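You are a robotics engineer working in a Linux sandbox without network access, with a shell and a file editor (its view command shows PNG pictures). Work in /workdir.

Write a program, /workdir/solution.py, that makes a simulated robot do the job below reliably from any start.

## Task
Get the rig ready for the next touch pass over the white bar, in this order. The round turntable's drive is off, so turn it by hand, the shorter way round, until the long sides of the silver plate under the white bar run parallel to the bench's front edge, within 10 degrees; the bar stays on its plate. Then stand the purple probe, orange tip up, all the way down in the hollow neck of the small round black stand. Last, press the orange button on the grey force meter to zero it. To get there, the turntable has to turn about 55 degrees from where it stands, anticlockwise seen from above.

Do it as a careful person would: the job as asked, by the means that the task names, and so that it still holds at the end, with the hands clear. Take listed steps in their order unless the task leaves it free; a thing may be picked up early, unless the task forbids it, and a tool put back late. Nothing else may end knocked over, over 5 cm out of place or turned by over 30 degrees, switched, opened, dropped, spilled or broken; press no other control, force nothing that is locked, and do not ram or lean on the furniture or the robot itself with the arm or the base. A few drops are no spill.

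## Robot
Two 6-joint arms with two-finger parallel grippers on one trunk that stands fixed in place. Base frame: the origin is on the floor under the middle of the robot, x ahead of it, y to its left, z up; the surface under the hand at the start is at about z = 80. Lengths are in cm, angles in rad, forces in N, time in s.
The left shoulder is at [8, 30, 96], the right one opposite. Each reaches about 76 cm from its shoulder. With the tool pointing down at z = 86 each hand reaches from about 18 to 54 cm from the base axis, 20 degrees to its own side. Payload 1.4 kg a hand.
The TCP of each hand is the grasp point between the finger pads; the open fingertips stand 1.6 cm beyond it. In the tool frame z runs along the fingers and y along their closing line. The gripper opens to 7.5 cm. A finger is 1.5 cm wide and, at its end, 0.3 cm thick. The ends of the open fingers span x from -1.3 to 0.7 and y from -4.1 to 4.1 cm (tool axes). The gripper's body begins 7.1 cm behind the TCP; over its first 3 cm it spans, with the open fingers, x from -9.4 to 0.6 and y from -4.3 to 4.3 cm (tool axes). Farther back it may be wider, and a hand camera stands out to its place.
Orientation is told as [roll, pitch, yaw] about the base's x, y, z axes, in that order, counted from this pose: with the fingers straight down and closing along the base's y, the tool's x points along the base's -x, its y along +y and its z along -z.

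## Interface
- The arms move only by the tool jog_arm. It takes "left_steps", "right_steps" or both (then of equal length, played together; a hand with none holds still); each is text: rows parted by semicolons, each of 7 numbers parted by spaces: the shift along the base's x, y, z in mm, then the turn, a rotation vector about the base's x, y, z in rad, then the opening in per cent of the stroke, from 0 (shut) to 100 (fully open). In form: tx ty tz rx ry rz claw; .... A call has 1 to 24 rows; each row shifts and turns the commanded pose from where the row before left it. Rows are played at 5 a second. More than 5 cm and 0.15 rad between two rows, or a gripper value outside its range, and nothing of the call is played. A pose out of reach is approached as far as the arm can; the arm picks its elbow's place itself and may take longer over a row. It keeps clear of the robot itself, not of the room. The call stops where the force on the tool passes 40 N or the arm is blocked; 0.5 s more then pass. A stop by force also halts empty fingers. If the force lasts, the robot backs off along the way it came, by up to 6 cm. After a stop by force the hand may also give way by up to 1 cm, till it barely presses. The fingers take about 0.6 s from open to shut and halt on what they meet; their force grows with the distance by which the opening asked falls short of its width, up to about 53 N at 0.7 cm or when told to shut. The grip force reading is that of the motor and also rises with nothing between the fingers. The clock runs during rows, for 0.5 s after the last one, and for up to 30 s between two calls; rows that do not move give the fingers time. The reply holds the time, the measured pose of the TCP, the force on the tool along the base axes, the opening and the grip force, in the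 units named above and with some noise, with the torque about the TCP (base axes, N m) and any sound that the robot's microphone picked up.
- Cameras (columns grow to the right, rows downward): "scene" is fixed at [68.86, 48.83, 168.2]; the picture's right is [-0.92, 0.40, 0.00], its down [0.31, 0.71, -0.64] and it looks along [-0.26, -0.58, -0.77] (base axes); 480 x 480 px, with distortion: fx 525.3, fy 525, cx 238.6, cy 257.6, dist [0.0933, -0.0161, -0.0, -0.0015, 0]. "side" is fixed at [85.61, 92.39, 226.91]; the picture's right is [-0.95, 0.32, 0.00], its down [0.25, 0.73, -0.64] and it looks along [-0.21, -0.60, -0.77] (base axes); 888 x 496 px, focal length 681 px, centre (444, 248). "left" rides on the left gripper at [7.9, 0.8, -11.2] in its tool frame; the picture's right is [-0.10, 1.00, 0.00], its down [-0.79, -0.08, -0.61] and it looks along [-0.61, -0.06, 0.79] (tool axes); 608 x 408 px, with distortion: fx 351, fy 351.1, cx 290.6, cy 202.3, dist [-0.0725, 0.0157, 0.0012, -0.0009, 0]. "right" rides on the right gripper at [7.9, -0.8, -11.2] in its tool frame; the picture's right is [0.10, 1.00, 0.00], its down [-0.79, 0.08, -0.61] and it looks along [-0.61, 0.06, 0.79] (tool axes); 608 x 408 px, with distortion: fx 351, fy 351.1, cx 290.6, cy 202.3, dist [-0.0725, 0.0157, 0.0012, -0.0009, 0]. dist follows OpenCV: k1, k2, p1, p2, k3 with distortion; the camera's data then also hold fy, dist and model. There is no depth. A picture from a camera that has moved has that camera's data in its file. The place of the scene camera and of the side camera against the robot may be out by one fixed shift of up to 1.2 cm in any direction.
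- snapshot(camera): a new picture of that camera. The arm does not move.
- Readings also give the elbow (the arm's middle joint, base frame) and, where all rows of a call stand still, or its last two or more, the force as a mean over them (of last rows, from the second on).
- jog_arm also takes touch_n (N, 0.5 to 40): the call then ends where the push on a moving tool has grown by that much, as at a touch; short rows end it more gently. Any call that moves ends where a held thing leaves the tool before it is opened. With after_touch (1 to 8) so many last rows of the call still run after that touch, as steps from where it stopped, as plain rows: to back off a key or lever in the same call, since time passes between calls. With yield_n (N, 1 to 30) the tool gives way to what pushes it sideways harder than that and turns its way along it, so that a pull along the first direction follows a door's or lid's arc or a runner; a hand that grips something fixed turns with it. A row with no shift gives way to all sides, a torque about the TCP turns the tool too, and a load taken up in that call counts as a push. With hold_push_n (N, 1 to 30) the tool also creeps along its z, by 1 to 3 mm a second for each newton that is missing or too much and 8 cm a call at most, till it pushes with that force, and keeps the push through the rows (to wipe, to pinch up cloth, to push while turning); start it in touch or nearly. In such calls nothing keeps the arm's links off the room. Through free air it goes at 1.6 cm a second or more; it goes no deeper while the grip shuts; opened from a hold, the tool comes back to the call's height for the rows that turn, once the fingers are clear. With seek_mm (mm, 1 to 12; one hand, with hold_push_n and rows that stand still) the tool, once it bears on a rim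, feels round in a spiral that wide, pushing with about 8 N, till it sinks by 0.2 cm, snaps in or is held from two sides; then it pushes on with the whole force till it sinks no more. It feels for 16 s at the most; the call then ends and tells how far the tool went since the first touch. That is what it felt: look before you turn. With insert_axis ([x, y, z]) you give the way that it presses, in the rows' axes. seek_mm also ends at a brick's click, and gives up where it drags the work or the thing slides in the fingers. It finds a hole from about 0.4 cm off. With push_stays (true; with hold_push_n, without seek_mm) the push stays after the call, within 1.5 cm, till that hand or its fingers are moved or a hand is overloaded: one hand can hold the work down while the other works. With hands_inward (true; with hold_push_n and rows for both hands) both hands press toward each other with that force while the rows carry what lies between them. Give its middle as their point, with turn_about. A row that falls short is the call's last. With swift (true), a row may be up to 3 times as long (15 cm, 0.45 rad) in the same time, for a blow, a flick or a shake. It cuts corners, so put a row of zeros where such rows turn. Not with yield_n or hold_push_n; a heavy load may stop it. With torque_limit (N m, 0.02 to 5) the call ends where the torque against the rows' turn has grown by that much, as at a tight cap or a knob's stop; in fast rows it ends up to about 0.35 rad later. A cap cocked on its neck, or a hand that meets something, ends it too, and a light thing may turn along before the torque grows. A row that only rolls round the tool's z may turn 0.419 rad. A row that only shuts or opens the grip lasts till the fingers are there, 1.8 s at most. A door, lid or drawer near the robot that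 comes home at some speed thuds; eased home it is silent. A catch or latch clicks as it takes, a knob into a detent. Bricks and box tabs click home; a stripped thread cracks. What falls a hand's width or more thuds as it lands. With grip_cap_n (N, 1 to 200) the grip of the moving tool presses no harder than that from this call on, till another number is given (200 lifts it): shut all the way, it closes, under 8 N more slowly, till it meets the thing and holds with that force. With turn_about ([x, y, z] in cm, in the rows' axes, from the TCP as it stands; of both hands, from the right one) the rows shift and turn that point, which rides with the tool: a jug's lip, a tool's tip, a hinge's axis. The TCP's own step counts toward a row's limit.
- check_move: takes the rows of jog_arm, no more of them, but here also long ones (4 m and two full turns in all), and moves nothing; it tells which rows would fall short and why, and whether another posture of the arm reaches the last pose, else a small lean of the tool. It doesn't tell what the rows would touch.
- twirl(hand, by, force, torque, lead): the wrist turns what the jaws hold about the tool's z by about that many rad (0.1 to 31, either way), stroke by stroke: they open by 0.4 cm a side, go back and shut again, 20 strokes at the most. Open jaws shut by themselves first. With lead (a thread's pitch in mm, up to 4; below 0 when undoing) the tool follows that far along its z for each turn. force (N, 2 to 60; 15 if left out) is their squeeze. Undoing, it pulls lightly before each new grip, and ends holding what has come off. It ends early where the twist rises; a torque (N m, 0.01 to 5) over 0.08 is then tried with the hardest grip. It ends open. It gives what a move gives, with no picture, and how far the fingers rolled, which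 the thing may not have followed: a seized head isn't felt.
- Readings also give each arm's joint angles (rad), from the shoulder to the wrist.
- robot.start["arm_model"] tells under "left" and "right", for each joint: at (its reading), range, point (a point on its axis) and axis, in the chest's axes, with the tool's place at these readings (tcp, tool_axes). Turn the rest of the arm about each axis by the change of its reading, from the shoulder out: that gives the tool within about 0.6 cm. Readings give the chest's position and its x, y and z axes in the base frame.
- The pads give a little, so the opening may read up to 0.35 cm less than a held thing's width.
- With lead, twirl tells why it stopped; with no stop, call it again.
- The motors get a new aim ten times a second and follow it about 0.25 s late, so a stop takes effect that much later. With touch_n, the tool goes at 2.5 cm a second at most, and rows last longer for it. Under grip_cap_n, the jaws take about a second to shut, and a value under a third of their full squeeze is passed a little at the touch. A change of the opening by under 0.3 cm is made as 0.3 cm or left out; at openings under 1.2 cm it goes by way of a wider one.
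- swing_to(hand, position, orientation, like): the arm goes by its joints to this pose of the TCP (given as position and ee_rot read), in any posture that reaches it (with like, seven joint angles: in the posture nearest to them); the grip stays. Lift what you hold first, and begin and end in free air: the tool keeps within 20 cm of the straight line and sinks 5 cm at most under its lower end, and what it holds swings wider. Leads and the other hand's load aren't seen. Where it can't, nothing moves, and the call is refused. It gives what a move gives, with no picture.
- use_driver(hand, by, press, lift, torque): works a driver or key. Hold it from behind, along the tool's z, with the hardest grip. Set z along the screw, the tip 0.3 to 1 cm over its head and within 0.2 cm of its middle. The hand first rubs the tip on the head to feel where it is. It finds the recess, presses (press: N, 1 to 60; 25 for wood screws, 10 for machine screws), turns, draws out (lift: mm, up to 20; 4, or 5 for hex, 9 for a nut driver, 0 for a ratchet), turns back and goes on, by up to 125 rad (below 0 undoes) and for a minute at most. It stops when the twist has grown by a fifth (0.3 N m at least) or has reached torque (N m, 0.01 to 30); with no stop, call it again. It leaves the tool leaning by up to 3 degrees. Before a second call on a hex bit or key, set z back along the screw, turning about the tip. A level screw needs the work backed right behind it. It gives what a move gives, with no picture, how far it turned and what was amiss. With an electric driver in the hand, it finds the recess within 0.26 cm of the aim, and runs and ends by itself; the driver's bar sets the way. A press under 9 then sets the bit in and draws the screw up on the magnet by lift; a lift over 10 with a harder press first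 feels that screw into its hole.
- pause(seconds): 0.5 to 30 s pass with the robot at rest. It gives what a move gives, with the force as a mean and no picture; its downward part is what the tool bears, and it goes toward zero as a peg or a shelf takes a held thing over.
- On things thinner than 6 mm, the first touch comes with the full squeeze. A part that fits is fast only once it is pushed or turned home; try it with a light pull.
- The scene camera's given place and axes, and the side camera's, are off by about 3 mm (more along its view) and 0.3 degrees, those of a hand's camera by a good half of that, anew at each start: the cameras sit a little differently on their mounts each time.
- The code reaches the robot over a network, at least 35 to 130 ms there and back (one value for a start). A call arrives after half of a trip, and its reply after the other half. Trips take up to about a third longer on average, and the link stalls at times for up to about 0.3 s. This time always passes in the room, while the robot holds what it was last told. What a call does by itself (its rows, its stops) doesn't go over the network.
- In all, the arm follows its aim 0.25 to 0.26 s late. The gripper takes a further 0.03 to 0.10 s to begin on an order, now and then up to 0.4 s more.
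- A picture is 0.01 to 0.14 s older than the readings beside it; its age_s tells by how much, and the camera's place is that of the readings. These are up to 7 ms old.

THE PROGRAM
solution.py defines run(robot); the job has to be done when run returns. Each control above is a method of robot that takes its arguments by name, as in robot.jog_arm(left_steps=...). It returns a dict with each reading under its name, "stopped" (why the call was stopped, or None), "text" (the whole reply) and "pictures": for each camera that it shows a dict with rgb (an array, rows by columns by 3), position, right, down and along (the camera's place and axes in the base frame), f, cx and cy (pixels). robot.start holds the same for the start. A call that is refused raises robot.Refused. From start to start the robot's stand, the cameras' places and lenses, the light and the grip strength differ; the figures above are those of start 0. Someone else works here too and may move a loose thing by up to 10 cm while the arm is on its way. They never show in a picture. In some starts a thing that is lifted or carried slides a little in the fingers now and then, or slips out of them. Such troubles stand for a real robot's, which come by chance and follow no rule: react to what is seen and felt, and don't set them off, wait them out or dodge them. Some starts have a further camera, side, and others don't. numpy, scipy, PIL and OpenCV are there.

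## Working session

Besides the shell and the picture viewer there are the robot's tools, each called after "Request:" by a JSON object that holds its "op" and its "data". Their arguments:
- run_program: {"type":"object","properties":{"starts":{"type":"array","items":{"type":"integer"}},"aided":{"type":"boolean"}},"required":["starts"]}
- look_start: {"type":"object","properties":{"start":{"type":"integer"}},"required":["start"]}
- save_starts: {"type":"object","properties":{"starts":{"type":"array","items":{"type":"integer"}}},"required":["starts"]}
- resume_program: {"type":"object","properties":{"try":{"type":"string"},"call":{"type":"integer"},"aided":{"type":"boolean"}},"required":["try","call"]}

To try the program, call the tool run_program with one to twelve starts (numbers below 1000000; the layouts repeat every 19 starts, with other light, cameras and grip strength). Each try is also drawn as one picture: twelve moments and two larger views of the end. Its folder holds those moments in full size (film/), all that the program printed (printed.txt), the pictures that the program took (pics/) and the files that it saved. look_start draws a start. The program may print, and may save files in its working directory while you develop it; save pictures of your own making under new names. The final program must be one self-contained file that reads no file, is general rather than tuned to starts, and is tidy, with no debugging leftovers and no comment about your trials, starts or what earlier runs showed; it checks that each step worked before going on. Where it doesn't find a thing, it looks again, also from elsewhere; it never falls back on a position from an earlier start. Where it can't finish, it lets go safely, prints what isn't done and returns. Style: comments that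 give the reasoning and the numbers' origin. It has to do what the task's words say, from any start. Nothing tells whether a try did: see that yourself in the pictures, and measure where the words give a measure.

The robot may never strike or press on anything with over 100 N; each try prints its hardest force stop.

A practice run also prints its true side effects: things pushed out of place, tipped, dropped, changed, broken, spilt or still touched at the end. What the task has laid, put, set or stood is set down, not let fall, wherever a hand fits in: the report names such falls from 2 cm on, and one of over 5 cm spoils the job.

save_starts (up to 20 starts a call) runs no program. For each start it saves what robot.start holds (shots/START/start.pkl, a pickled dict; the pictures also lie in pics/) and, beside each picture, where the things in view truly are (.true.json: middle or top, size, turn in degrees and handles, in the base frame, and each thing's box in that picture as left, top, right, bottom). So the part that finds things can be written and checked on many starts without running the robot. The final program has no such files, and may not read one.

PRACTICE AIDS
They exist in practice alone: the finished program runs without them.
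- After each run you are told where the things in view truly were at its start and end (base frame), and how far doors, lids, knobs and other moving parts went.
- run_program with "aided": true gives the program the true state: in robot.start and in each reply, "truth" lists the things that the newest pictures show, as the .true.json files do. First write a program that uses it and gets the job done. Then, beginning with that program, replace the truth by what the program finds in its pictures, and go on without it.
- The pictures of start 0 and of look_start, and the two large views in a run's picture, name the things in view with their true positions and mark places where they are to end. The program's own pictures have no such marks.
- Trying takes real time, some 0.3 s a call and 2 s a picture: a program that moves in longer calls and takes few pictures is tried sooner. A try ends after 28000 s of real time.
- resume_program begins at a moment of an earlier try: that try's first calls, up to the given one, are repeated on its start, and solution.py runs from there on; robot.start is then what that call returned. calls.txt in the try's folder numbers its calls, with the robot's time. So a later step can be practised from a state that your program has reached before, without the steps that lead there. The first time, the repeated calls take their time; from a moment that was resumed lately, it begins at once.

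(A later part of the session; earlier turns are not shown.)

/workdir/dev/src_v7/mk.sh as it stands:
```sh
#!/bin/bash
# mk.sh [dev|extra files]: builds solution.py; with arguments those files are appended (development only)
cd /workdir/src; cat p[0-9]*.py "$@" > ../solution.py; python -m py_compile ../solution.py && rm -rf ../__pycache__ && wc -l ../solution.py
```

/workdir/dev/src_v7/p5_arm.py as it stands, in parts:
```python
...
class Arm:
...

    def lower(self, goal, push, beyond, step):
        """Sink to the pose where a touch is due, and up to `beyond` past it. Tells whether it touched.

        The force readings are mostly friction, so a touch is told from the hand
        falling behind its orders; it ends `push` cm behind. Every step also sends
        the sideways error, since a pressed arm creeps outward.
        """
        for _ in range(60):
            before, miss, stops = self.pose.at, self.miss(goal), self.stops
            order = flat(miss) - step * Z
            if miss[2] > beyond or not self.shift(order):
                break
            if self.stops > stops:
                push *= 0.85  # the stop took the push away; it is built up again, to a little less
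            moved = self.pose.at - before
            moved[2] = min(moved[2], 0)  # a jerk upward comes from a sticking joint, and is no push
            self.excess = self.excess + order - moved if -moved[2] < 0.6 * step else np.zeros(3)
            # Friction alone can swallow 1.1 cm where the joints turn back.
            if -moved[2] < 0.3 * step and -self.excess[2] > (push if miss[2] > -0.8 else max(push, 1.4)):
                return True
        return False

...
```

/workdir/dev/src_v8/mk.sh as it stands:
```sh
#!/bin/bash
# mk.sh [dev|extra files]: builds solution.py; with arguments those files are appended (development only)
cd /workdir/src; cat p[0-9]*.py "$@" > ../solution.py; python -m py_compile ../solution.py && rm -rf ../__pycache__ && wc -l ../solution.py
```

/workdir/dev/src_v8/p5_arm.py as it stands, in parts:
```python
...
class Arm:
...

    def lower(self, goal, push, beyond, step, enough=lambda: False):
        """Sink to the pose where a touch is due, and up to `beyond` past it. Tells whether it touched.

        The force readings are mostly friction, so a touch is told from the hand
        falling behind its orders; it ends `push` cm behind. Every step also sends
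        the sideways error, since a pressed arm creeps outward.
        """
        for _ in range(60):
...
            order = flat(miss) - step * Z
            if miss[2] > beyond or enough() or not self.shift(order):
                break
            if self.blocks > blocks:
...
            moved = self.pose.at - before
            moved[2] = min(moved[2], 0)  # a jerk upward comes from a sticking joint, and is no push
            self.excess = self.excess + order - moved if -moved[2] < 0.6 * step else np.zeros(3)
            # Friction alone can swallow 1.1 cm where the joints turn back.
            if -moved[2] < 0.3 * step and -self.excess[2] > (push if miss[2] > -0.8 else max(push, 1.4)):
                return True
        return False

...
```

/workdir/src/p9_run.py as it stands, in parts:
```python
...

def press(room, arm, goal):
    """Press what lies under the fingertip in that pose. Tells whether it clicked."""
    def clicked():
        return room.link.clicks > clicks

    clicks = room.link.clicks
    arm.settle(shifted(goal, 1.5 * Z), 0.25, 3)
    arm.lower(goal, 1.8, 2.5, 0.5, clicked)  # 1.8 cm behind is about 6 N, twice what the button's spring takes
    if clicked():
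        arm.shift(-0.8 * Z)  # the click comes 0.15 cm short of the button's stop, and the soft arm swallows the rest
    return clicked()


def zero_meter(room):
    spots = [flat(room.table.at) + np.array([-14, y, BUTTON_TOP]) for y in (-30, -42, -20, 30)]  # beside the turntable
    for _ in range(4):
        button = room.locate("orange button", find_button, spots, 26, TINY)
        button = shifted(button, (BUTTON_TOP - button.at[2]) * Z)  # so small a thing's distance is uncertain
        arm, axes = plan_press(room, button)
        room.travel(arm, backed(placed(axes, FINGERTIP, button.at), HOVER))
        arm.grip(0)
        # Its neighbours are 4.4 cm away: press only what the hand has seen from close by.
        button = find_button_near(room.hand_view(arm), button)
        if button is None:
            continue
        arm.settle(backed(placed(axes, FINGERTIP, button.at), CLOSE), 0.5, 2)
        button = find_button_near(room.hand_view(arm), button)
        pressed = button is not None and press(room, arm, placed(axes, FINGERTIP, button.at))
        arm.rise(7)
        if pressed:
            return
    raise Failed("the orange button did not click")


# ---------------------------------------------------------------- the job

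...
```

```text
truly, at the end (base frame, cm): turntable middle [80.4, 0.0, 90.9], turned to 87.3 degrees (shut 0.0, open 90.0); touch probe middle [49.9, -9.8, 87.2], turned 180.0 degrees; probe stand well top [50.0, -9.9, 80.8], turned -90.0 degrees; tare button middle [67.5, -31.3, 85.2], slid to -0.0 (shut 0.0, open 0.4); go button middle [64.2, 43.7, 85.6], slid to -0.0 (shut 0.0, open 0.4); home button middle [64.2, 39.7, 85.6], slid to -0.0 (shut 0.0, open 0.4); sweep button middle [64.2, 35.7, 85.6], slid to -0.0 (shut 0.0, open 0.4); log button middle [63.7, -33.5, 85.2], slid to -0.0 (shut 0.0, open 0.4); minus jog button middle [64.2, 31.3, 85.6], slid to -0.0 (shut 0.0, open 0.4); unit dial middle [66.3, -40.3, 85.7], turned to -40.0 degrees (shut -40.0, open 40.0); 20 g test weight middle [64.0, -51.3, 81.9], turned -90.0 degrees; plus jog button middle [64.2, 27.3, 85.6], slid to -0.0 (shut 0.0, open 0.4); 50 g test weight middle [64.0, -54.1, 82.2], turned -90.0 degrees; drive switch middle [68.9, 43.3, 86.1], turned to 0.0 degrees (shut 0.0, open 60.0); clear button middle [67.5, -35.7, 85.2], slid to -0.0 (shut 0.0, open 0.4); 100 g test weight middle [64.0, -57.5, 82.6], turned -90.0 degrees
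truly, parts that move: turntable turns from 0 (shut) to 90 (open) degrees: 35 at the start, 33.2 to 87.3 on the way, 87.3 at the end; tare button slides from 0 (shut) to 4 (open) mm: -0 at the start, -0 to 3.8 on the way, -0 at the end; log button slides from 0 (shut) to 4 (open) mm: -0 at the start, -0 to -0 on the way, -0 at the end; minus jog button slides from 0 (shut) to 4 (open) mm: -0 at the start, -0 to -0 on the way, -0 at the end; plus jog button slides from 0 (shut) to 4 (open) mm: -0 at the start, -0 to -0 on the way, -0 at the end; sweep button slides from 0 (shut) to 4 (open) mm: -0 at the start, -0 to -0 on the way, -0 at the end; home button slides from 0 (shut) to 4 (open) mm: -0 at the start, -0 to -0 on the way, -0 at the end; meter switch turns from 0 (shut) to 60 (open) degrees: 60 at the start, 60 to 60 on the way, 60 at the end
Done: plate parallel to the front edge, probe in its stand, meter zeroed.

start 2004: the program ran to its end; ended at 148 s after 103 calls; force stops 0; side effects: none; picture: runs/049_start2004/film.png
truly, at the start (base frame, cm): turntable middle [75.2, 9.7, 90.9], turned to 35.0 degrees (shut 0.0, open 90.0); touch probe middle [38.6, 20.0, 80.8], turned -90.0 degrees; probe stand well top [45.0, 0.0, 80.8], turned -90.0 degrees; tare button middle [62.5, -21.3, 85.2], slid to -0.0 (shut 0.0, open 0.4); rubber tip middle [32.1, 20.0, 80.8], turned -90.0 degrees; log button middle [58.7, -23.5, 85.2], slid to -0.0 (shut 0.0, open 0.4); plus jog button middle [59.2, 37.3, 85.6], slid to -0.0 (shut 0.0, open 0.4); unit dial middle [61.3, -30.3, 85.7], turned to -40.0 degrees (shut -40.0, open 40.0); minus jog button middle [59.2, 41.3, 85.6], slid to -0.0 (shut 0.0, open 0.4); 20 g test weight middle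 [59.0, -41.3, 81.9], turned -90.0 degrees; clear button middle [62.5, -25.7, 85.2], slid to -0.0 (shut 0.0, open 0.4); 50 g test weight middle [59.0, -44.1, 82.2], turned -90.0 degrees; stop knob middle [64.3, 34.9, 87.9], slid to 0.0 (shut 0.0, open 0.8); sweep button middle [59.2, 45.7, 85.6], slid to -0.0 (shut 0.0, open 0.4); meter switch middle [61.3, -16.7, 85.7], turned to 60.0 degrees (shut 0.0, open 60.0); weight block middle [59.0, -46.9, 80.8], turned -90.0 degrees
truly, at the end (base frame, cm): turntable middle [75.4, 10.0, 90.9], turned to 90.6 degrees (shut 0.0, open 90.0); touch probe middle [45.0, 0.4, 87.2], turned 121.0 degrees; probe stand well top [44.9, 0.2, 80.8], turned -90.0 degrees; tare button middle [62.5, -21.3, 85.2], slid to -0.0 (shut 0.0, open 0.4); minus jog button middle [59.2, 41.3, 85.6], slid to -0.0 (shut 0.0, open 0.4); sweep button middle [59.2, 45.7, 85.6], slid to -0.0 (shut 0.0, open 0.4); plus jog button middle [59.2, 37.3, 85.6], slid to -0.0 (shut 0.0, open 0.4); home button middle [59.2, 49.7, 85.6], slid to -0.0 (shut 0.0, open 0.4); 50 g test weight middle [59.0, -44.1, 82.2], turned -90.0 degrees; 20 g test weight middle [59.0, -41.3, 81.9], turned -90.0 degrees; 100 g test weight middle [59.0, -47.5, 82.6], turned -90.0 degrees; go button middle [59.2, 53.7, 85.6], slid to -0.0 (shut 0.0, open 0.4); 200 g test weight middle [59.0, -51.5, 83.1], turned -90.0 degrees; weight block middle [59.0, -46.9, 80.8], turned -90.0 degrees; unit dial middle [61.3, -30.3, 85.7], turned to -40.0 degrees (shut -40.0, open 40.0); speed dial middle [63.9, 47.3, 86.1], turned to 40.0 degrees (shut -40.0, open 40.0)
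truly, parts that move: turntable turns from 0 (shut) to 90 (open) degrees: 35 at the start, 32.5 to 90.6 on the way, 90.6 at the end; tare button slides from 0 (shut) to 4 (open) mm: -0 at the start, -0 to 4 on the way, -0 at the end; log button slides from 0 (shut) to 4 (open) mm: -0 at the start, -0 to -0 on the way, -0 at the end; plus jog button slides from 0 (shut) to 4 (open) mm: -0 at the start, -0 to -0 on the way, -0 at the end; unit dial turns from -40 (shut) to 40 (open) degrees: -40 at the start, -40 to -40 on the way, -40 at the end; minus jog button slides from 0 (shut) to 4 (open) mm: -0 at the start, -0 to -0 on the way, -0 at the end; clear button slides from 0 (shut) to 4 (open) mm: -0 at the start, -0 to -0 on the way, -0 at the end; stop knob slides from 0 (shut) to 8 (open) mm: 0 at the start, 0 to 0 on the way, 0 at the end
Done: plate parallel to the front edge, probe in its stand, meter zeroed.

start 2005: the program ran to its end; ended at 151 s after 102 calls; force stops 0; side effects: none; picture: runs/049_start2005/film.png
truly, at the start (base frame, cm): turntable middle [80.2, 4.7, 90.9], turned to 35.0 degrees (shut 0.0, open 90.0); touch probe middle [43.6, 15.0, 80.8], turned -90.0 degrees; probe stand well top [50.0, -5.0, 80.8], turned -90.0 degrees; tare button middle [67.5, -26.3, 85.2], slid to -0.0 (shut 0.0, open 0.4); rubber tip middle [37.1, 15.0, 80.8], turned -90.0 degrees; log button middle [63.7, -28.5, 85.2], slid to -0.0 (shut 0.0, open 0.4); plus jog button middle [64.2, 32.3, 85.6], slid to -0.0 (shut 0.0, open 0.4); minus jog button middle [64.2, 36.3, 85.6], slid to -0.0 (shut 0.0, open 0.4); sweep button middle [64.2, 40.7, 85.6], slid to -0.0 (shut 0.0, open 0.4); unit dial middle [66.3, -35.3, 85.7],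 turned to -40.0 degrees (shut -40.0, open 40.0); clear button middle [67.5, -30.7, 85.2], slid to -0.0 (shut 0.0, open 0.4); meter switch middle [66.3, -21.7, 85.7], turned to 60.0 degrees (shut 0.0, open 60.0); probe stand middle [50.0, -5.0, 82.7], turned -90.0 degrees; home button middle [64.2, 44.7, 85.6], slid to -0.0 (shut 0.0, open 0.4); stop knob middle [69.3, 29.9, 87.9], slid to 0.0 (shut 0.0, open 0.8); 20 g test weight middle [64.0, -46.3, 81.9], turned -90.0 degrees
truly, at the end (base frame, cm): turntable middle [80.4, 5.0, 90.9], turned to 93.0 degrees (shut 0.0, open 90.0); touch probe middle [50.6, -5.4, 87.2], turned 45.0 degrees; probe stand well top [50.6, -5.2, 80.8], turned -92.0 degrees; tare button middle [67.5, -26.3, 85.2], slid to -0.0 (shut 0.0, open 0.4); home button middle [64.2, 44.7, 85.6], slid to -0.0 (shut 0.0, open 0.4); sweep button middle [64.2, 40.7, 85.6], slid to -0.0 (shut 0.0, open 0.4); go button middle [64.2, 48.7, 85.6], slid to -0.0 (shut 0.0, open 0.4); minus jog button middle [64.2, 36.3, 85.6], slid to -0.0 (shut 0.0, open 0.4); 20 g test weight middle [64.0, -46.3, 81.9], turned -90.0 degrees; plus jog button middle [64.2, 32.3, 85.6], slid to -0.0 (shut 0.0, open 0.4); 50 g test weight middle [64.0, -49.1, 82.2], turned -90.0 degrees; 100 g test weight middle [64.0, -52.5, 82.6], turned -90.0 degrees; unit dial middle [66.3, -35.3, 85.7], turned to -40.0 degrees (shut -40.0, open 40.0); log button middle [63.7, -28.5, 85.2], slid to -0.0 (shut 0.0, open 0.4); weight block middle [64.0, -51.9, 80.8], turned -90.0 degrees; 200 g test weight middle [64.0, -56.5, 83.1], turned -90.0 degrees
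truly, parts that move: turntable turns from 0 (shut) to 90 (open) degrees: 35 at the start, 32.9 to 93 on the way, 93 at the end; tare button slides from 0 (shut) to 4 (open) mm: -0 at the start, -0 to 3.5 on the way, -0 at the end; log button slides from 0 (shut) to 4 (open) mm: -0 at the start, -0 to -0 on the way, -0 at the end; plus jog button slides from 0 (shut) to 4 (open) mm: -0 at the start, -0 to -0 on the way, -0 at the end; minus jog button slides from 0 (shut) to 4 (open) mm: -0 at the start, -0 to -0 on the way, -0 at the end; sweep button slides from 0 (shut) to 4 (open) mm: -0 at the start, -0 to -0 on the way, -0 at the end; unit dial turns from -40 (shut) to 40 (open) degrees: -40 at the start, -40 to -40 on the way, -40 at the end; clear button slides from 0 (shut) to 4 (open) mm: -0 at the start, -0 to -0 on the way, -0 at the end
Done: plate parallel to the front edge, probe in its stand, meter zeroed.

start 2006: the program ran to its end; ended at 169 s after 130 calls; force stops 0; side effects: none; picture: runs/049_start2006/film.png
truly, at the start (base frame, cm): turntable middle [75.2, 4.7, 90.9], turned to 35.0 degrees (shut 0.0, open 90.0); touch probe middle [38.6, 15.0, 80.8], turned -90.0 degrees; probe stand well top [45.0, -5.0, 80.8], turned -90.0 degrees; tare button middle [62.5, -26.3, 85.2], slid to -0.0 (shut 0.0, open 0.4); rubber tip middle [32.1, 15.0, 80.8], turned -90.0 degrees; log button middle [58.7, -28.5, 85.2], slid to -0.0 (shut 0.0, open 0.4); plus jog button middle [59.2, 32.3, 85.6], slid to -0.0 (shut 0.0, open 0.4); minus jog button middle [59.2, 36.3, 85.6], slid to -0.0 (shut 0.0, open 0.4); unit dial middle [61.3, -35.3, 85.7], turned to -40.0 degrees (shut -40.0, open 40.0); sweep button middle [59.2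, 40.7, 85.6], slid to -0.0 (shut 0.0, open 0.4); clear button middle [62.5, -30.7, 85.2], slid to -0.0 (shut 0.0, open 0.4); meter switch middle [61.3, -21.7, 85.7], turned to 60.0 degrees (shut 0.0, open 60.0); stop knob middle [64.3, 29.9, 87.9], slid to 0.0 (shut 0.0, open 0.8); home button middle [59.2, 44.7, 85.6], slid to -0.0 (shut 0.0, open 0.4); 20 g test weight middle [59.0, -46.3, 81.9], turned -90.0 degrees; probe stand middle [45.0, -5.0, 82.7], turned -90.0 degrees
truly, at the end (base frame, cm): turntable middle [75.4, 5.0, 90.9], turned to 93.0 degrees (shut 0.0, open 90.0); touch probe middle [45.9, -5.1, 87.2], turned 51.0 degrees; probe stand well top [45.8, -5.1, 80.8], turned -92.0 degrees; tare button middle [62.5, -26.3, 85.2], slid to -0.0 (shut 0.0, open 0.4); home button middle [59.2, 44.7, 85.6], slid to -0.0 (shut 0.0, open 0.4); sweep button middle [59.2, 40.7, 85.6], slid to -0.0 (shut 0.0, open 0.4); go button middle [59.2, 48.7, 85.6], slid to -0.0 (shut 0.0, open 0.4); minus jog button middle [59.2, 36.3, 85.6], slid to -0.0 (shut 0.0, open 0.4); 20 g test weight middle [59.0, -46.3, 81.9], turned -90.0 degrees; 50 g test weight middle [59.0, -49.1, 82.2], turned -90.0 degrees; unit dial middle [61.3, -35.3, 85.7], turned to -40.0 degrees (shut -40.0, open 40.0); plus jog button middle [59.2, 32.3, 85.6], slid to -0.0 (shut 0.0, open 0.4); 100 g test weight middle [59.0, -52.5, 82.6], turned -90.0 degrees; log button middle [58.7, -28.5, 85.2], slid to -0.0 (shut 0.0, open 0.4); weight block middle [59.0, -51.9, 80.8], turned -90.0 degrees; 200 g test weight middle [59.0, -56.5, 83.1], turned -90.0 degrees
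truly, parts that move: turntable turns from 0 (shut) to 90 (open) degrees: 35 at the start, 33.3 to 93 on the way, 93 at the end; tare button slides from 0 (shut) to 4 (open) mm: -0 at the start, -0 to 4 on the way, -0 at the end; log button slides from 0 (shut) to 4 (open) mm: -0 at the start, -0 to -0 on the way, -0 at the end; plus jog button slides from 0 (shut) to 4 (open) mm: -0 at the start, -0 to -0 on the way, -0 at the end; minus jog button slides from 0 (shut) to 4 (open) mm: -0 at the start, -0 to -0 on the way, -0 at the end; unit dial turns from -40 (shut) to 40 (open) degrees: -40 at the start, -40 to -40 on the way, -40 at the end; sweep button slides from 0 (shut) to 4 (open) mm: -0 at the start, -0 to -0 on the way, -0 at the end; clear button slides from 0 (shut) to 4 (open) mm: -0 at the start, -0 to -0 on the way, -0 at the end
Done: plate parallel to the front edge, probe in its stand, meter zeroed.

start 2007: the program ran to its end; ended at 234 s after 167 calls; force stops 0; side effects: none; picture: runs/049_start2007/film.png
truly, at the start (base frame, cm): turntable middle [80.2, 4.7, 90.9], turned to 35.0 degrees (shut 0.0, open 90.0); touch probe middle [43.6, 15.0, 80.8], turned -90.0 degrees; probe stand well top [50.0, -5.0, 80.8], turned -90.0 degrees; tare button middle [67.5, -26.3, 85.2], slid to -0.0 (shut 0.0, open 0.4); rubber tip middle [37.1, 15.0, 80.8], turned -90.0 degrees; log button middle [63.7, -28.5, 85.2], slid to -0.0 (shut 0.0, open 0.4); plus jog button middle [64.2, 32.3, 85.6], slid to -0.0 (shut 0.0, open 0.4); minus jog button middle [64.2, 36.3, 85.6], slid to -0.0 (shut 0.0, open 0.4); sweep button middle [64.2, 40.7, 85.6], slid to -0.0 (shut 0.0, open 0.4); unit dial middle [66.3, -35.3, 85.7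], turned to -40.0 degrees (shut -40.0, open 40.0); probe stand middle [50.0, -5.0, 82.7], turned -90.0 degrees; meter switch middle [66.3, -21.7, 85.7], turned to 60.0 degrees (shut 0.0, open 60.0); clear button middle [67.5, -30.7, 85.2], slid to -0.0 (shut 0.0, open 0.4); stop knob middle [69.3, 29.9, 87.9], slid to 0.0 (shut 0.0, open 0.8); 20 g test weight middle [64.0, -46.3, 81.9], turned -90.0 degrees; 50 g test weight middle [64.0, -49.1, 82.2], turned -90.0 degrees
truly, at the end (base frame, cm): turntable middle [80.4, 5.0, 90.9], turned to 90.3 degrees (shut 0.0, open 90.0); touch probe middle [50.0, -5.1, 87.2], turned -2.0 degrees; probe stand well top [49.9, -5.0, 80.8], turned -90.0 degrees; tare button middle [67.5, -26.3, 85.2], slid to -0.0 (shut 0.0, open 0.4); sweep button middle [64.2, 40.7, 85.6], slid to -0.0 (shut 0.0, open 0.4); minus jog button middle [64.2, 36.3, 85.6], slid to -0.0 (shut 0.0, open 0.4); plus jog button middle [64.2, 32.3, 85.6], slid to -0.0 (shut 0.0, open 0.4); 20 g test weight middle [64.0, -46.3, 81.9], turned -90.0 degrees; 50 g test weight middle [64.0, -49.1, 82.2], turned -90.0 degrees; 100 g test weight middle [64.0, -52.5, 82.6], turned -90.0 degrees; unit dial middle [66.3, -35.3, 85.7], turned to -40.0 degrees (shut -40.0, open 40.0); log button middle [63.7, -28.5, 85.2], slid to -0.0 (shut 0.0, open 0.4); weight block middle [64.0, -51.9, 80.8], turned -90.0 degrees; 200 g test weight middle [64.0, -56.5, 83.1], turned -90.0 degrees; speed dial middle [68.9, 42.3, 86.1], turned to 40.0 degrees (shut -40.0, open 40.0); clear button middle [67.5, -30.7, 85.2], slid to -0.0 (shut 0.0, open 0.4)
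truly, parts that move: turntable turns from 0 (shut) to 90 (open) degrees: 35 at the start, 34.5 to 90.5 on the way, 90.3 at the end; tare button slides from 0 (shut) to 4 (open) mm: -0 at the start, -0 to 3.8 on the way, -0 at the end; log button slides from 0 (shut) to 4 (open) mm: -0 at the start, -0 to -0 on the way, -0 at the end; plus jog button slides from 0 (shut) to 4 (open) mm: -0 at the start, -0 to -0 on the way, -0 at the end; minus jog button slides from 0 (shut) to 4 (open) mm: -0 at the start, -0 to -0 on the way, -0 at the end; sweep button slides from 0 (shut) to 4 (open) mm: -0 at the start, -0 to -0 on the way, -0 at the end; unit dial turns from -40 (shut) to 40 (open) degrees: -40 at the start, -40 to -40 on the way, -40 at the end; meter switch turns from 0 (shut) to 60 (open) degrees: 60 at the start, 60 to 60 on the way, 60 at the end
Done: plate parallel to the front edge, probe in its stand, meter zeroed.

start 2008: the program ran to its end; ended at 147 s after 104 calls; force stops 0; side effects: none; picture: runs/049_start2008/film.png
truly, at the start (base frame, cm): turntable middle [75.2, 4.7, 90.9], turned to 35.0 degrees (shut 0.0, open 90.0); touch probe middle [38.6, 15.0, 80.8], turned -90.0 degrees; probe stand well top [45.0, -5.0, 80.8], turned -90.0 degrees; tare button middle [62.5, -26.3, 85.2], slid to -0.0 (shut 0.0, open 0.4); rubber tip middle [32.1, 15.0, 80.8], turned -90.0 degrees; log button middle [58.7, -28.5, 85.2], slid to -0.0 (shut 0.0, open 0.4); plus jog button middle [59.2, 32.3, 85.6], slid to -0.0 (shut 0.0, open 0.4); minus jog button middle [59.2, 36.3, 85.6], slid to -0.0 (shut 0.0, open 0.4); sweep button middle [59.2, 40.7, 85.6], slid to -0.0 (shut 0.0, open 0.4); unit dial middle [61.3,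 -35.3, 85.7], turned to -40.0 degrees (shut -40.0, open 40.0); clear button middle [62.5, -30.7, 85.2], slid to -0.0 (shut 0.0, open 0.4); meter switch middle [61.3, -21.7, 85.7], turned to 60.0 degrees (shut 0.0, open 60.0); home button middle [59.2, 44.7, 85.6], slid to -0.0 (shut 0.0, open 0.4); stop knob middle [64.3, 29.9, 87.9], slid to 0.0 (shut 0.0, open 0.8); 20 g test weight middle [59.0, -46.3, 81.9], turned -90.0 degrees; probe stand middle [45.0, -5.0, 82.7], turned -90.0 degrees
truly, at the end (base frame, cm): turntable middle [75.4, 5.0, 90.9], turned to 92.3 degrees (shut 0.0, open 90.0); touch probe middle [45.0, -4.8, 87.2], turned -170.0 degrees; probe stand well top [45.0, -5.0, 80.8], turned -90.0 degrees; tare button middle [62.5, -26.3, 85.2], slid to -0.0 (shut 0.0, open 0.4); home button middle [59.2, 44.7, 85.6], slid to -0.0 (shut 0.0, open 0.4); sweep button middle [59.2, 40.7, 85.6], slid to -0.0 (shut 0.0, open 0.4); go button middle [59.2, 48.7, 85.6], slid to -0.0 (shut 0.0, open 0.4); minus jog button middle [59.2, 36.3, 85.6], slid to -0.0 (shut 0.0, open 0.4); 20 g test weight middle [59.0, -46.3, 81.9], turned -90.0 degrees; 50 g test weight middle [59.0, -49.1, 82.2], turned -90.0 degrees; plus jog button middle [59.2, 32.3, 85.6], slid to -0.0 (shut 0.0, open 0.4); unit dial middle [61.3, -35.3, 85.7], turned to -40.0 degrees (shut -40.0, open 40.0); 100 g test weight middle [59.0, -52.5, 82.6], turned -90.0 degrees; log button middle [58.7, -28.5, 85.2], slid to -0.0 (shut 0.0, open 0.4); weight block middle [59.0, -51.9, 80.8], turned -90.0 degrees; 200 g test weight middle [59.0, -56.5, 83.1], turned -90.0 degrees
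truly, parts that move: turntable turns from 0 (shut) to 90 (open) degrees: 35 at the start, 32.7 to 92.3 on the way, 92.3 at the end; tare button slides from 0 (shut) to 4 (open) mm: -0 at the start, -0 to 3.7 on the way, -0 at the end; log button slides from 0 (shut) to 4 (open) mm: -0 at the start, -0 to -0 on the way, -0 at the end; plus jog button slides from 0 (shut) to 4 (open) mm: -0 at the start, -0 to -0 on the way, -0 at the end; minus jog button slides from 0 (shut) to 4 (open) mm: -0 at the start, -0 to -0 on the way, -0 at the end; sweep button slides from 0 (shut) to 4 (open) mm: -0 at the start, -0 to -0 on the way, -0 at the end; unit dial turns from -40 (shut) to 40 (open) degrees: -40 at the start, -40 to -40 on the way, -40 at the end; clear button slides from 0 (shut) to 4 (open) mm: -0 at the start, -0 to -0 on the way, -0 at the end
Done: plate parallel to the front edge, probe in its stand, meter zeroed.

start 2009: the program ran to its end; ended at 147 s after 105 calls; force stops 0; side effects: none; picture: runs/049_start2009/film.png
truly, at the start (base frame, cm): turntable middle [75.2, 4.7, 90.9], turned to 35.0 degrees (shut 0.0, open 90.0); touch probe middle [38.6, 15.0, 80.8], turned -90.0 degrees; probe stand well top [45.0, -5.0, 80.8], turned -90.0 degrees; tare button middle [62.5, -26.3, 85.2], slid to -0.0 (shut 0.0, open 0.4); rubber tip middle [32.1, 15.0, 80.8], turned -90.0 degrees; log button middle [58.7, -28.5, 85.2], slid to -0.0 (shut 0.0, open 0.4); plus jog button middle [59.2, 32.3, 85.6], slid to -0.0 (shut 0.0, open 0.4); minus jog button middle [59.2, 36.3, 85.6], slid to -0.0 (shut 0.0, open 0.4); unit dial middle [61.3, -35.3, 85.7], turned to -40.0 degrees (shut -40.0, open 40.0); sweep button middle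 [59.2, 40.7, 85.6], slid to -0.0 (shut 0.0, open 0.4); clear button middle [62.5, -30.7, 85.2], slid to -0.0 (shut 0.0, open 0.4); meter switch middle [61.3, -21.7, 85.7], turned to 60.0 degrees (shut 0.0, open 60.0); stop knob middle [64.3, 29.9, 87.9], slid to 0.0 (shut 0.0, open 0.8); home button middle [59.2, 44.7, 85.6], slid to -0.0 (shut 0.0, open 0.4); 20 g test weight middle [59.0, -46.3, 81.9], turned -90.0 degrees; probe stand middle [45.0, -5.0, 82.7], turned -90.0 degrees
truly, at the end (base frame, cm): turntable middle [75.4, 5.0, 90.9], turned to 92.4 degrees (shut 0.0, open 90.0); touch probe middle [45.0, -4.9, 87.2], turned 175.0 degrees; probe stand well top [45.2, -4.8, 80.8], turned -89.0 degrees; tare button middle [62.5, -26.3, 85.2], slid to -0.0 (shut 0.0, open 0.4); home button middle [59.2, 44.7, 85.6], slid to -0.0 (shut 0.0, open 0.4); sweep button middle [59.2, 40.7, 85.6], slid to -0.0 (shut 0.0, open 0.4); go button middle [59.2, 48.7, 85.6], slid to -0.0 (shut 0.0, open 0.4); minus jog button middle [59.2, 36.3, 85.6], slid to -0.0 (shut 0.0, open 0.4); 20 g test weight middle [59.0, -46.3, 81.9], turned -90.0 degrees; 50 g test weight middle [59.0, -49.1, 82.2], turned -90.0 degrees; plus jog button middle [59.2, 32.3, 85.6], slid to -0.0 (shut 0.0, open 0.4); unit dial middle [61.3, -35.3, 85.7], turned to -40.0 degrees (shut -40.0, open 40.0); 100 g test weight middle [59.0, -52.5, 82.6], turned -90.0 degrees; log button middle [58.7, -28.5, 85.2], slid to -0.0 (shut 0.0, open 0.4); weight block middle [59.0, -51.9, 80.8], turned -90.0 degrees; 200 g test weight middle [59.0, -56.5, 83.1], turned -90.0 degrees
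truly, parts that move: turntable turns from 0 (shut) to 90 (open) degrees: 35 at the start, 31.6 to 92.4 on the way, 92.4 at the end; tare button slides from 0 (shut) to 4 (open) mm: -0 at the start, -0 to 3.5 on the way, -0 at the end; log button slides from 0 (shut) to 4 (open) mm: -0 at the start, -0 to -0 on the way, -0 at the end; plus jog button slides from 0 (shut) to 4 (open) mm: -0 at the start, -0 to -0 on the way, -0 at the end; minus jog button slides from 0 (shut) to 4 (open) mm: -0 at the start, -0 to -0 on the way, -0 at the end; unit dial turns from -40 (shut) to 40 (open) degrees: -40 at the start, -40 to -40 on the way, -40 at the end; sweep button slides from 0 (shut) to 4 (open) mm: -0 at the start, -0 to -0 on the way, -0 at the end; clear button slides from 0 (shut) to 4 (open) mm: -0 at the start, -0 to -0 on the way, -0 at the end
Done: plate parallel to the front edge, probe in its stand, meter zeroed.

start 2010: the program ran to its end; ended at 179 s after 133 calls; force stops 0; side effects: none; picture: runs/049_start2010/film.png
truly, at the start (base frame, cm): turntable middle [75.2, 4.7, 90.9], turned to 35.0 degrees (shut 0.0, open 90.0); touch probe middle [38.6, 15.0, 80.8], turned -90.0 degrees; probe stand well top [45.0, -5.0, 80.8], turned -90.0 degrees; tare button middle [62.5, -26.3, 85.2], slid to -0.0 (shut 0.0, open 0.4); rubber tip middle [32.1, 15.0, 80.8], turned -90.0 degrees; log button middle [58.7, -28.5, 85.2], slid to -0.0 (shut 0.0, open 0.4); plus jog button middle [59.2, 32.3, 85.6], slid to -0.0 (shut 0.0, open 0.4); minus jog button middle [59.2, 36.3, 85.6], slid to -0.0 (shut 0.0, open 0.4); unit dial middle [61.3, -35.3, 85.7], turned to -40.0 degrees (shut -40.0, open 40.0); sweep button middle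 [59.2, 40.7, 85.6], slid to -0.0 (shut 0.0, open 0.4); clear button middle [62.5, -30.7, 85.2], slid to -0.0 (shut 0.0, open 0.4); meter switch middle [61.3, -21.7, 85.7], turned to 60.0 degrees (shut 0.0, open 60.0); home button middle [59.2, 44.7, 85.6], slid to -0.0 (shut 0.0, open 0.4); stop knob middle [64.3, 29.9, 87.9], slid to 0.0 (shut 0.0, open 0.8); 20 g test weight middle [59.0, -46.3, 81.9], turned -90.0 degrees; probe stand middle [45.0, -5.0, 82.7], turned -90.0 degrees
truly, at the end (base frame, cm): turntable middle [75.4, 5.0, 90.9], turned to 90.0 degrees (shut 0.0, open 90.0); touch probe middle [45.0, -4.9, 87.2], turned -137.0 degrees; probe stand well top [45.0, -5.0, 80.8], turned -90.0 degrees; tare button middle [62.5, -26.3, 85.2], slid to -0.0 (shut 0.0, open 0.4); home button middle [59.2, 44.7, 85.6], slid to -0.0 (shut 0.0, open 0.4); sweep button middle [59.2, 40.7, 85.6], slid to -0.0 (shut 0.0, open 0.4); minus jog button middle [59.2, 36.3, 85.6], slid to -0.0 (shut 0.0, open 0.4); 20 g test weight middle [59.0, -46.3, 81.9], turned -90.0 degrees; plus jog button middle [59.2, 32.3, 85.6], slid to -0.0 (shut 0.0, open 0.4); 50 g test weight middle [59.0, -49.1, 82.2], turned -90.0 degrees; unit dial middle [61.3, -35.3, 85.7], turned to -40.0 degrees (shut -40.0, open 40.0); 100 g test weight middle [59.0, -52.5, 82.6], turned -90.0 degrees; log button middle [58.7, -28.5, 85.2], slid to -0.0 (shut 0.0, open 0.4); weight block middle [59.0, -51.9, 80.8], turned -90.0 degrees; 200 g test weight middle [59.0, -56.5, 83.1], turned -90.0 degrees; speed dial middle [63.9, 42.3, 86.1], turned to 40.0 degrees (shut -40.0, open 40.0)
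truly, parts that move: turntable turns from 0 (shut) to 90 (open) degrees: 35 at the start, 32.5 to 90 on the way, 90 at the end; tare button slides from 0 (shut) to 4 (open) mm: -0 at the start, -0 to 4 on the way, -0 at the end; log button slides from 0 (shut) to 4 (open) mm: -0 at the start, -0 to -0 on the way, -0 at the end; plus jog button slides from 0 (shut) to 4 (open) mm: -0 at the start, -0 to -0 on the way, -0 at the end; minus jog button slides from 0 (shut) to 4 (open) mm: -0 at the start, -0 to -0 on the way, -0 at the end; unit dial turns from -40 (shut) to 40 (open) degrees: -40 at the start, -40 to -40 on the way, -40 at the end; sweep button slides from 0 (shut) to 4 (open) mm: -0 at the start, -0 to -0 on the way, -0 at the end; clear button slides from 0 (shut) to 4 (open) mm: -0 at the start, -0 to -0 on the way, -0 at the end
Done: plate parallel to the front edge, probe in its stand, meter zeroed.

start 2011: the program ran to its end; ended at 144 s after 105 calls; force stops 0; side effects: none; picture: runs/049_start2011/film.png
truly, at the start (base frame, cm): turntable middle [75.2, 4.7, 90.9], turned to 35.0 degrees (shut 0.0, open 90.0); touch probe middle [38.6, 15.0, 80.8], turned -90.0 degrees; probe stand well top [45.0, -5.0, 80.8], turned -90.0 degrees; tare button middle [62.5, -26.3, 85.2], slid to -0.0 (shut 0.0, open 0.4); rubber tip middle [32.1, 15.0, 80.8], turned -90.0 degrees; log button middle [58.7, -28.5, 85.2], slid to -0.0 (shut 0.0, open 0.4); plus jog button middle [59.2, 32.3, 85.6], slid to -0.0 (shut 0.0, open 0.4); minus jog button middle [59.2, 36.3, 85.6], slid to -0.0 (shut 0.0, open 0.4); unit dial middle [61.3, -35.3, 85.7], turned to -40.0 degrees (shut -40.0, open 40.0); sweep button middle [59.2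, 40.7, 85.6], slid to -0.0 (shut 0.0, open 0.4); clear button middle [62.5, -30.7, 85.2], slid to -0.0 (shut 0.0, open 0.4); meter switch middle [61.3, -21.7, 85.7], turned to 60.0 degrees (shut 0.0, open 60.0); stop knob middle [64.3, 29.9, 87.9], slid to 0.0 (shut 0.0, open 0.8); 20 g test weight middle [59.0, -46.3, 81.9], turned -90.0 degrees; probe stand middle [45.0, -5.0, 82.7], turned -90.0 degrees; go button middle [59.2, 48.7, 85.6], slid to -0.0 (shut 0.0, open 0.4)
truly, at the end (base frame, cm): turntable middle [75.4, 5.0, 90.9], turned to 89.4 degrees (shut 0.0, open 90.0); touch probe middle [45.0, -4.6, 87.2], turned -159.0 degrees; probe stand well top [45.0, -4.8, 80.8], turned -90.0 degrees; tare button middle [62.5, -26.3, 85.2], slid to -0.0 (shut 0.0, open 0.4); sweep button middle [59.2, 40.7, 85.6], slid to -0.0 (shut 0.0, open 0.4); minus jog button middle [59.2, 36.3, 85.6], slid to -0.0 (shut 0.0, open 0.4); 20 g test weight middle [59.0, -46.3, 81.9], turned -90.0 degrees; 50 g test weight middle [59.0, -49.1, 82.2], turned -90.0 degrees; plus jog button middle [59.2, 32.3, 85.6], slid to -0.0 (shut 0.0, open 0.4); unit dial middle [61.3, -35.3, 85.7], turned to -40.0 degrees (shut -40.0, open 40.0); 100 g test weight middle [59.0, -52.5, 82.6], turned -90.0 degrees; log button middle [58.7, -28.5, 85.2], slid to -0.0 (shut 0.0, open 0.4); weight block middle [59.0, -51.9, 80.8], turned -90.0 degrees; 200 g test weight middle [59.0, -56.5, 83.1], turned -90.0 degrees; speed dial middle [63.9, 42.3, 86.1], turned to 40.0 degrees (shut -40.0, open 40.0); clear button middle [62.5, -30.7, 85.2], slid to -0.0 (shut 0.0, open 0.4)
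truly, parts that move: turntable turns from 0 (shut) to 90 (open) degrees: 35 at the start, 32.6 to 89.4 on the way, 89.4 at the end; tare button slides from 0 (shut) to 4 (open) mm: -0 at the start, -0 to 3.7 on the way, -0 at the end; log button slides from 0 (shut) to 4 (open) mm: -0 at the start, -0 to -0 on the way, -0 at the end; plus jog button slides from 0 (shut) to 4 (open) mm: -0 at the start, -0 to -0 on the way, -0 at the end; minus jog button slides from 0 (shut) to 4 (open) mm: -0 at the start, -0 to -0 on the way, -0 at the end; unit dial turns from -40 (shut) to 40 (open) degrees: -40 at the start, -40 to -40 on the way, -40 at the end; sweep button slides from 0 (shut) to 4 (open) mm: -0 at the start, -0 to -0 on the way, -0 at the end; clear button slides from 0 (shut) to 4 (open) mm: -0 at the start, -0 to -0 on the way, -0 at the end
Done: plate parallel to the front edge, probe in its stand, meter zeroed.
```

```bash
cd /workdir; python - <<'EOF'
def sub(path, a, b):
    s = open(path).read(); assert s.count(a) == 1, (path, a, s.count(a)); open(path, 'w').write(s.replace(a, b))
sub('src/p5_arm.py', "beyond, step, enough=lambda: False):", "beyond, step):")
sub('src/p5_arm.py', " or enough() or ", " or ")
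old = open('dev/src_v7/p9_run.py').read(); s = open('src/p9_run.py').read(); M = '# ---------------------------------------------------------------- the job'
s = s[:s.index('def press(room, arm, goal):')] + old[old.index('def zero_meter(room):'):old.index(M)] + s[s.index(M):]
open('src/p9_run.py', 'w').write(s)
EOF
diff -r dev/src_v7 src; src/mk.sh; md5sum solution.py; rm -rf dev/src_v9; cp -r src dev/src_v9
awk '{print $NF}' runs/049_start2007/calls.txt | uniq -c | tr '\n' ' ' | tr -s ' '; ls runs/049_start2007/pics | grep png | tr '\n' ' '
```

```text
diff -r dev/src_v7/p5_arm.py src/p5_arm.py
77c77
<         self.stops = 0
---
>         self.blocks = 0  # how often a move has ended as blocked
150c150
<             self.stops += 1
---
>             self.blocks += "blocked" in stopped
165,172c165,170
<     def line(self, goal):
<         """Go straight. Far out, the arm can count as blocked in free air, so it takes two stops to give up."""
<         for _ in range(2):
<             start = self.pose
<             spin = turn_between(start.axes, goal.axes)
<             if self.glide(lambda s: Pose(start.at + s * (goal.at - start.at), turn(s * spin) @ start.axes), 2.0):
<                 return True
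<         return False
---
>     def line(self, goal, again=True):
>         """Go straight. Far out, the arm can count as blocked in free air, so after one block it goes on."""
>         start, blocks = self.pose, self.blocks
>         spin = turn_between(start.axes, goal.axes)
>         played = self.glide(lambda s: Pose(start.at + s * (goal.at - start.at), turn(s * spin) @ start.axes), 2.0)
>         return played or again and self.blocks > blocks and self.line(goal, False)
200c198
<             before, miss, stops = self.pose.at, self.miss(goal), self.stops
---
>             before, miss, blocks = self.pose.at, self.miss(goal), self.blocks
204,205c202,203
<             if self.stops > stops:
<                 push *= 0.85  # the stop took the push away; it is built up again, to a little less
---
>             if self.blocks > blocks:
>                 push *= 0.85  # the block took the push away; it is built up again, to a little less
1503 ../solution.py
6b94e15befc79ec62346c6f44f0e2000  solution.py
 2 jog_arm 1 snapshot 15 jog_arm 1 snapshot 1 jog_arm 1 snapshot 1 jog_arm 1 snapshot 1 jog_arm 1 snapshot 1 jog_arm 1 snapshot 5 jog_arm 2 snapshot 2 jog_arm 1 snapshot 1 jog_arm 1 snapshot 11 jog_arm 2 snapshot 4 jog_arm 1 snapshot 1 jog_arm 1 snapshot 11 jog_arm 1 snapshot 1 jog_arm 2 snapshot 4 jog_arm 1 snapshot 1 jog_arm 1 snapshot 11 jog_arm 1 snapshot 3 jog_arm 1 snapshot 1 jog_arm 1 snapshot 14 jog_arm 1 snapshot 1 jog_arm 1 snapshot 2 jog_arm 1 snapshot 14 jog_arm 1 snapshot 10 jog_arm 2 snapshot 3 jog_arm 1 snapshot 2 jog_arm 1 snapshot 12 jog_arm 2 snapshot 000_left.png 000_right.png 000_scene.png 000_side.png 004_left.png 023_scene.png 025_scene.png 027_scene.png 029_scene.png 031_scene.png 038_scene.png 039_side.png 043_left.png 045_left.png 059_scene.png 060_side.png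 067_right.png 069_right.png 083_right.png 086_scene.png 087_side.png 094_left.png 096_left.png 109_left.png 114_left.png 117_left.png 133_left.png 135_left.png 139_left.png 155_left.png 167_left.png 168_scene.png 172_right.png 176_right.png 190_scene.png 191_right.png 
```

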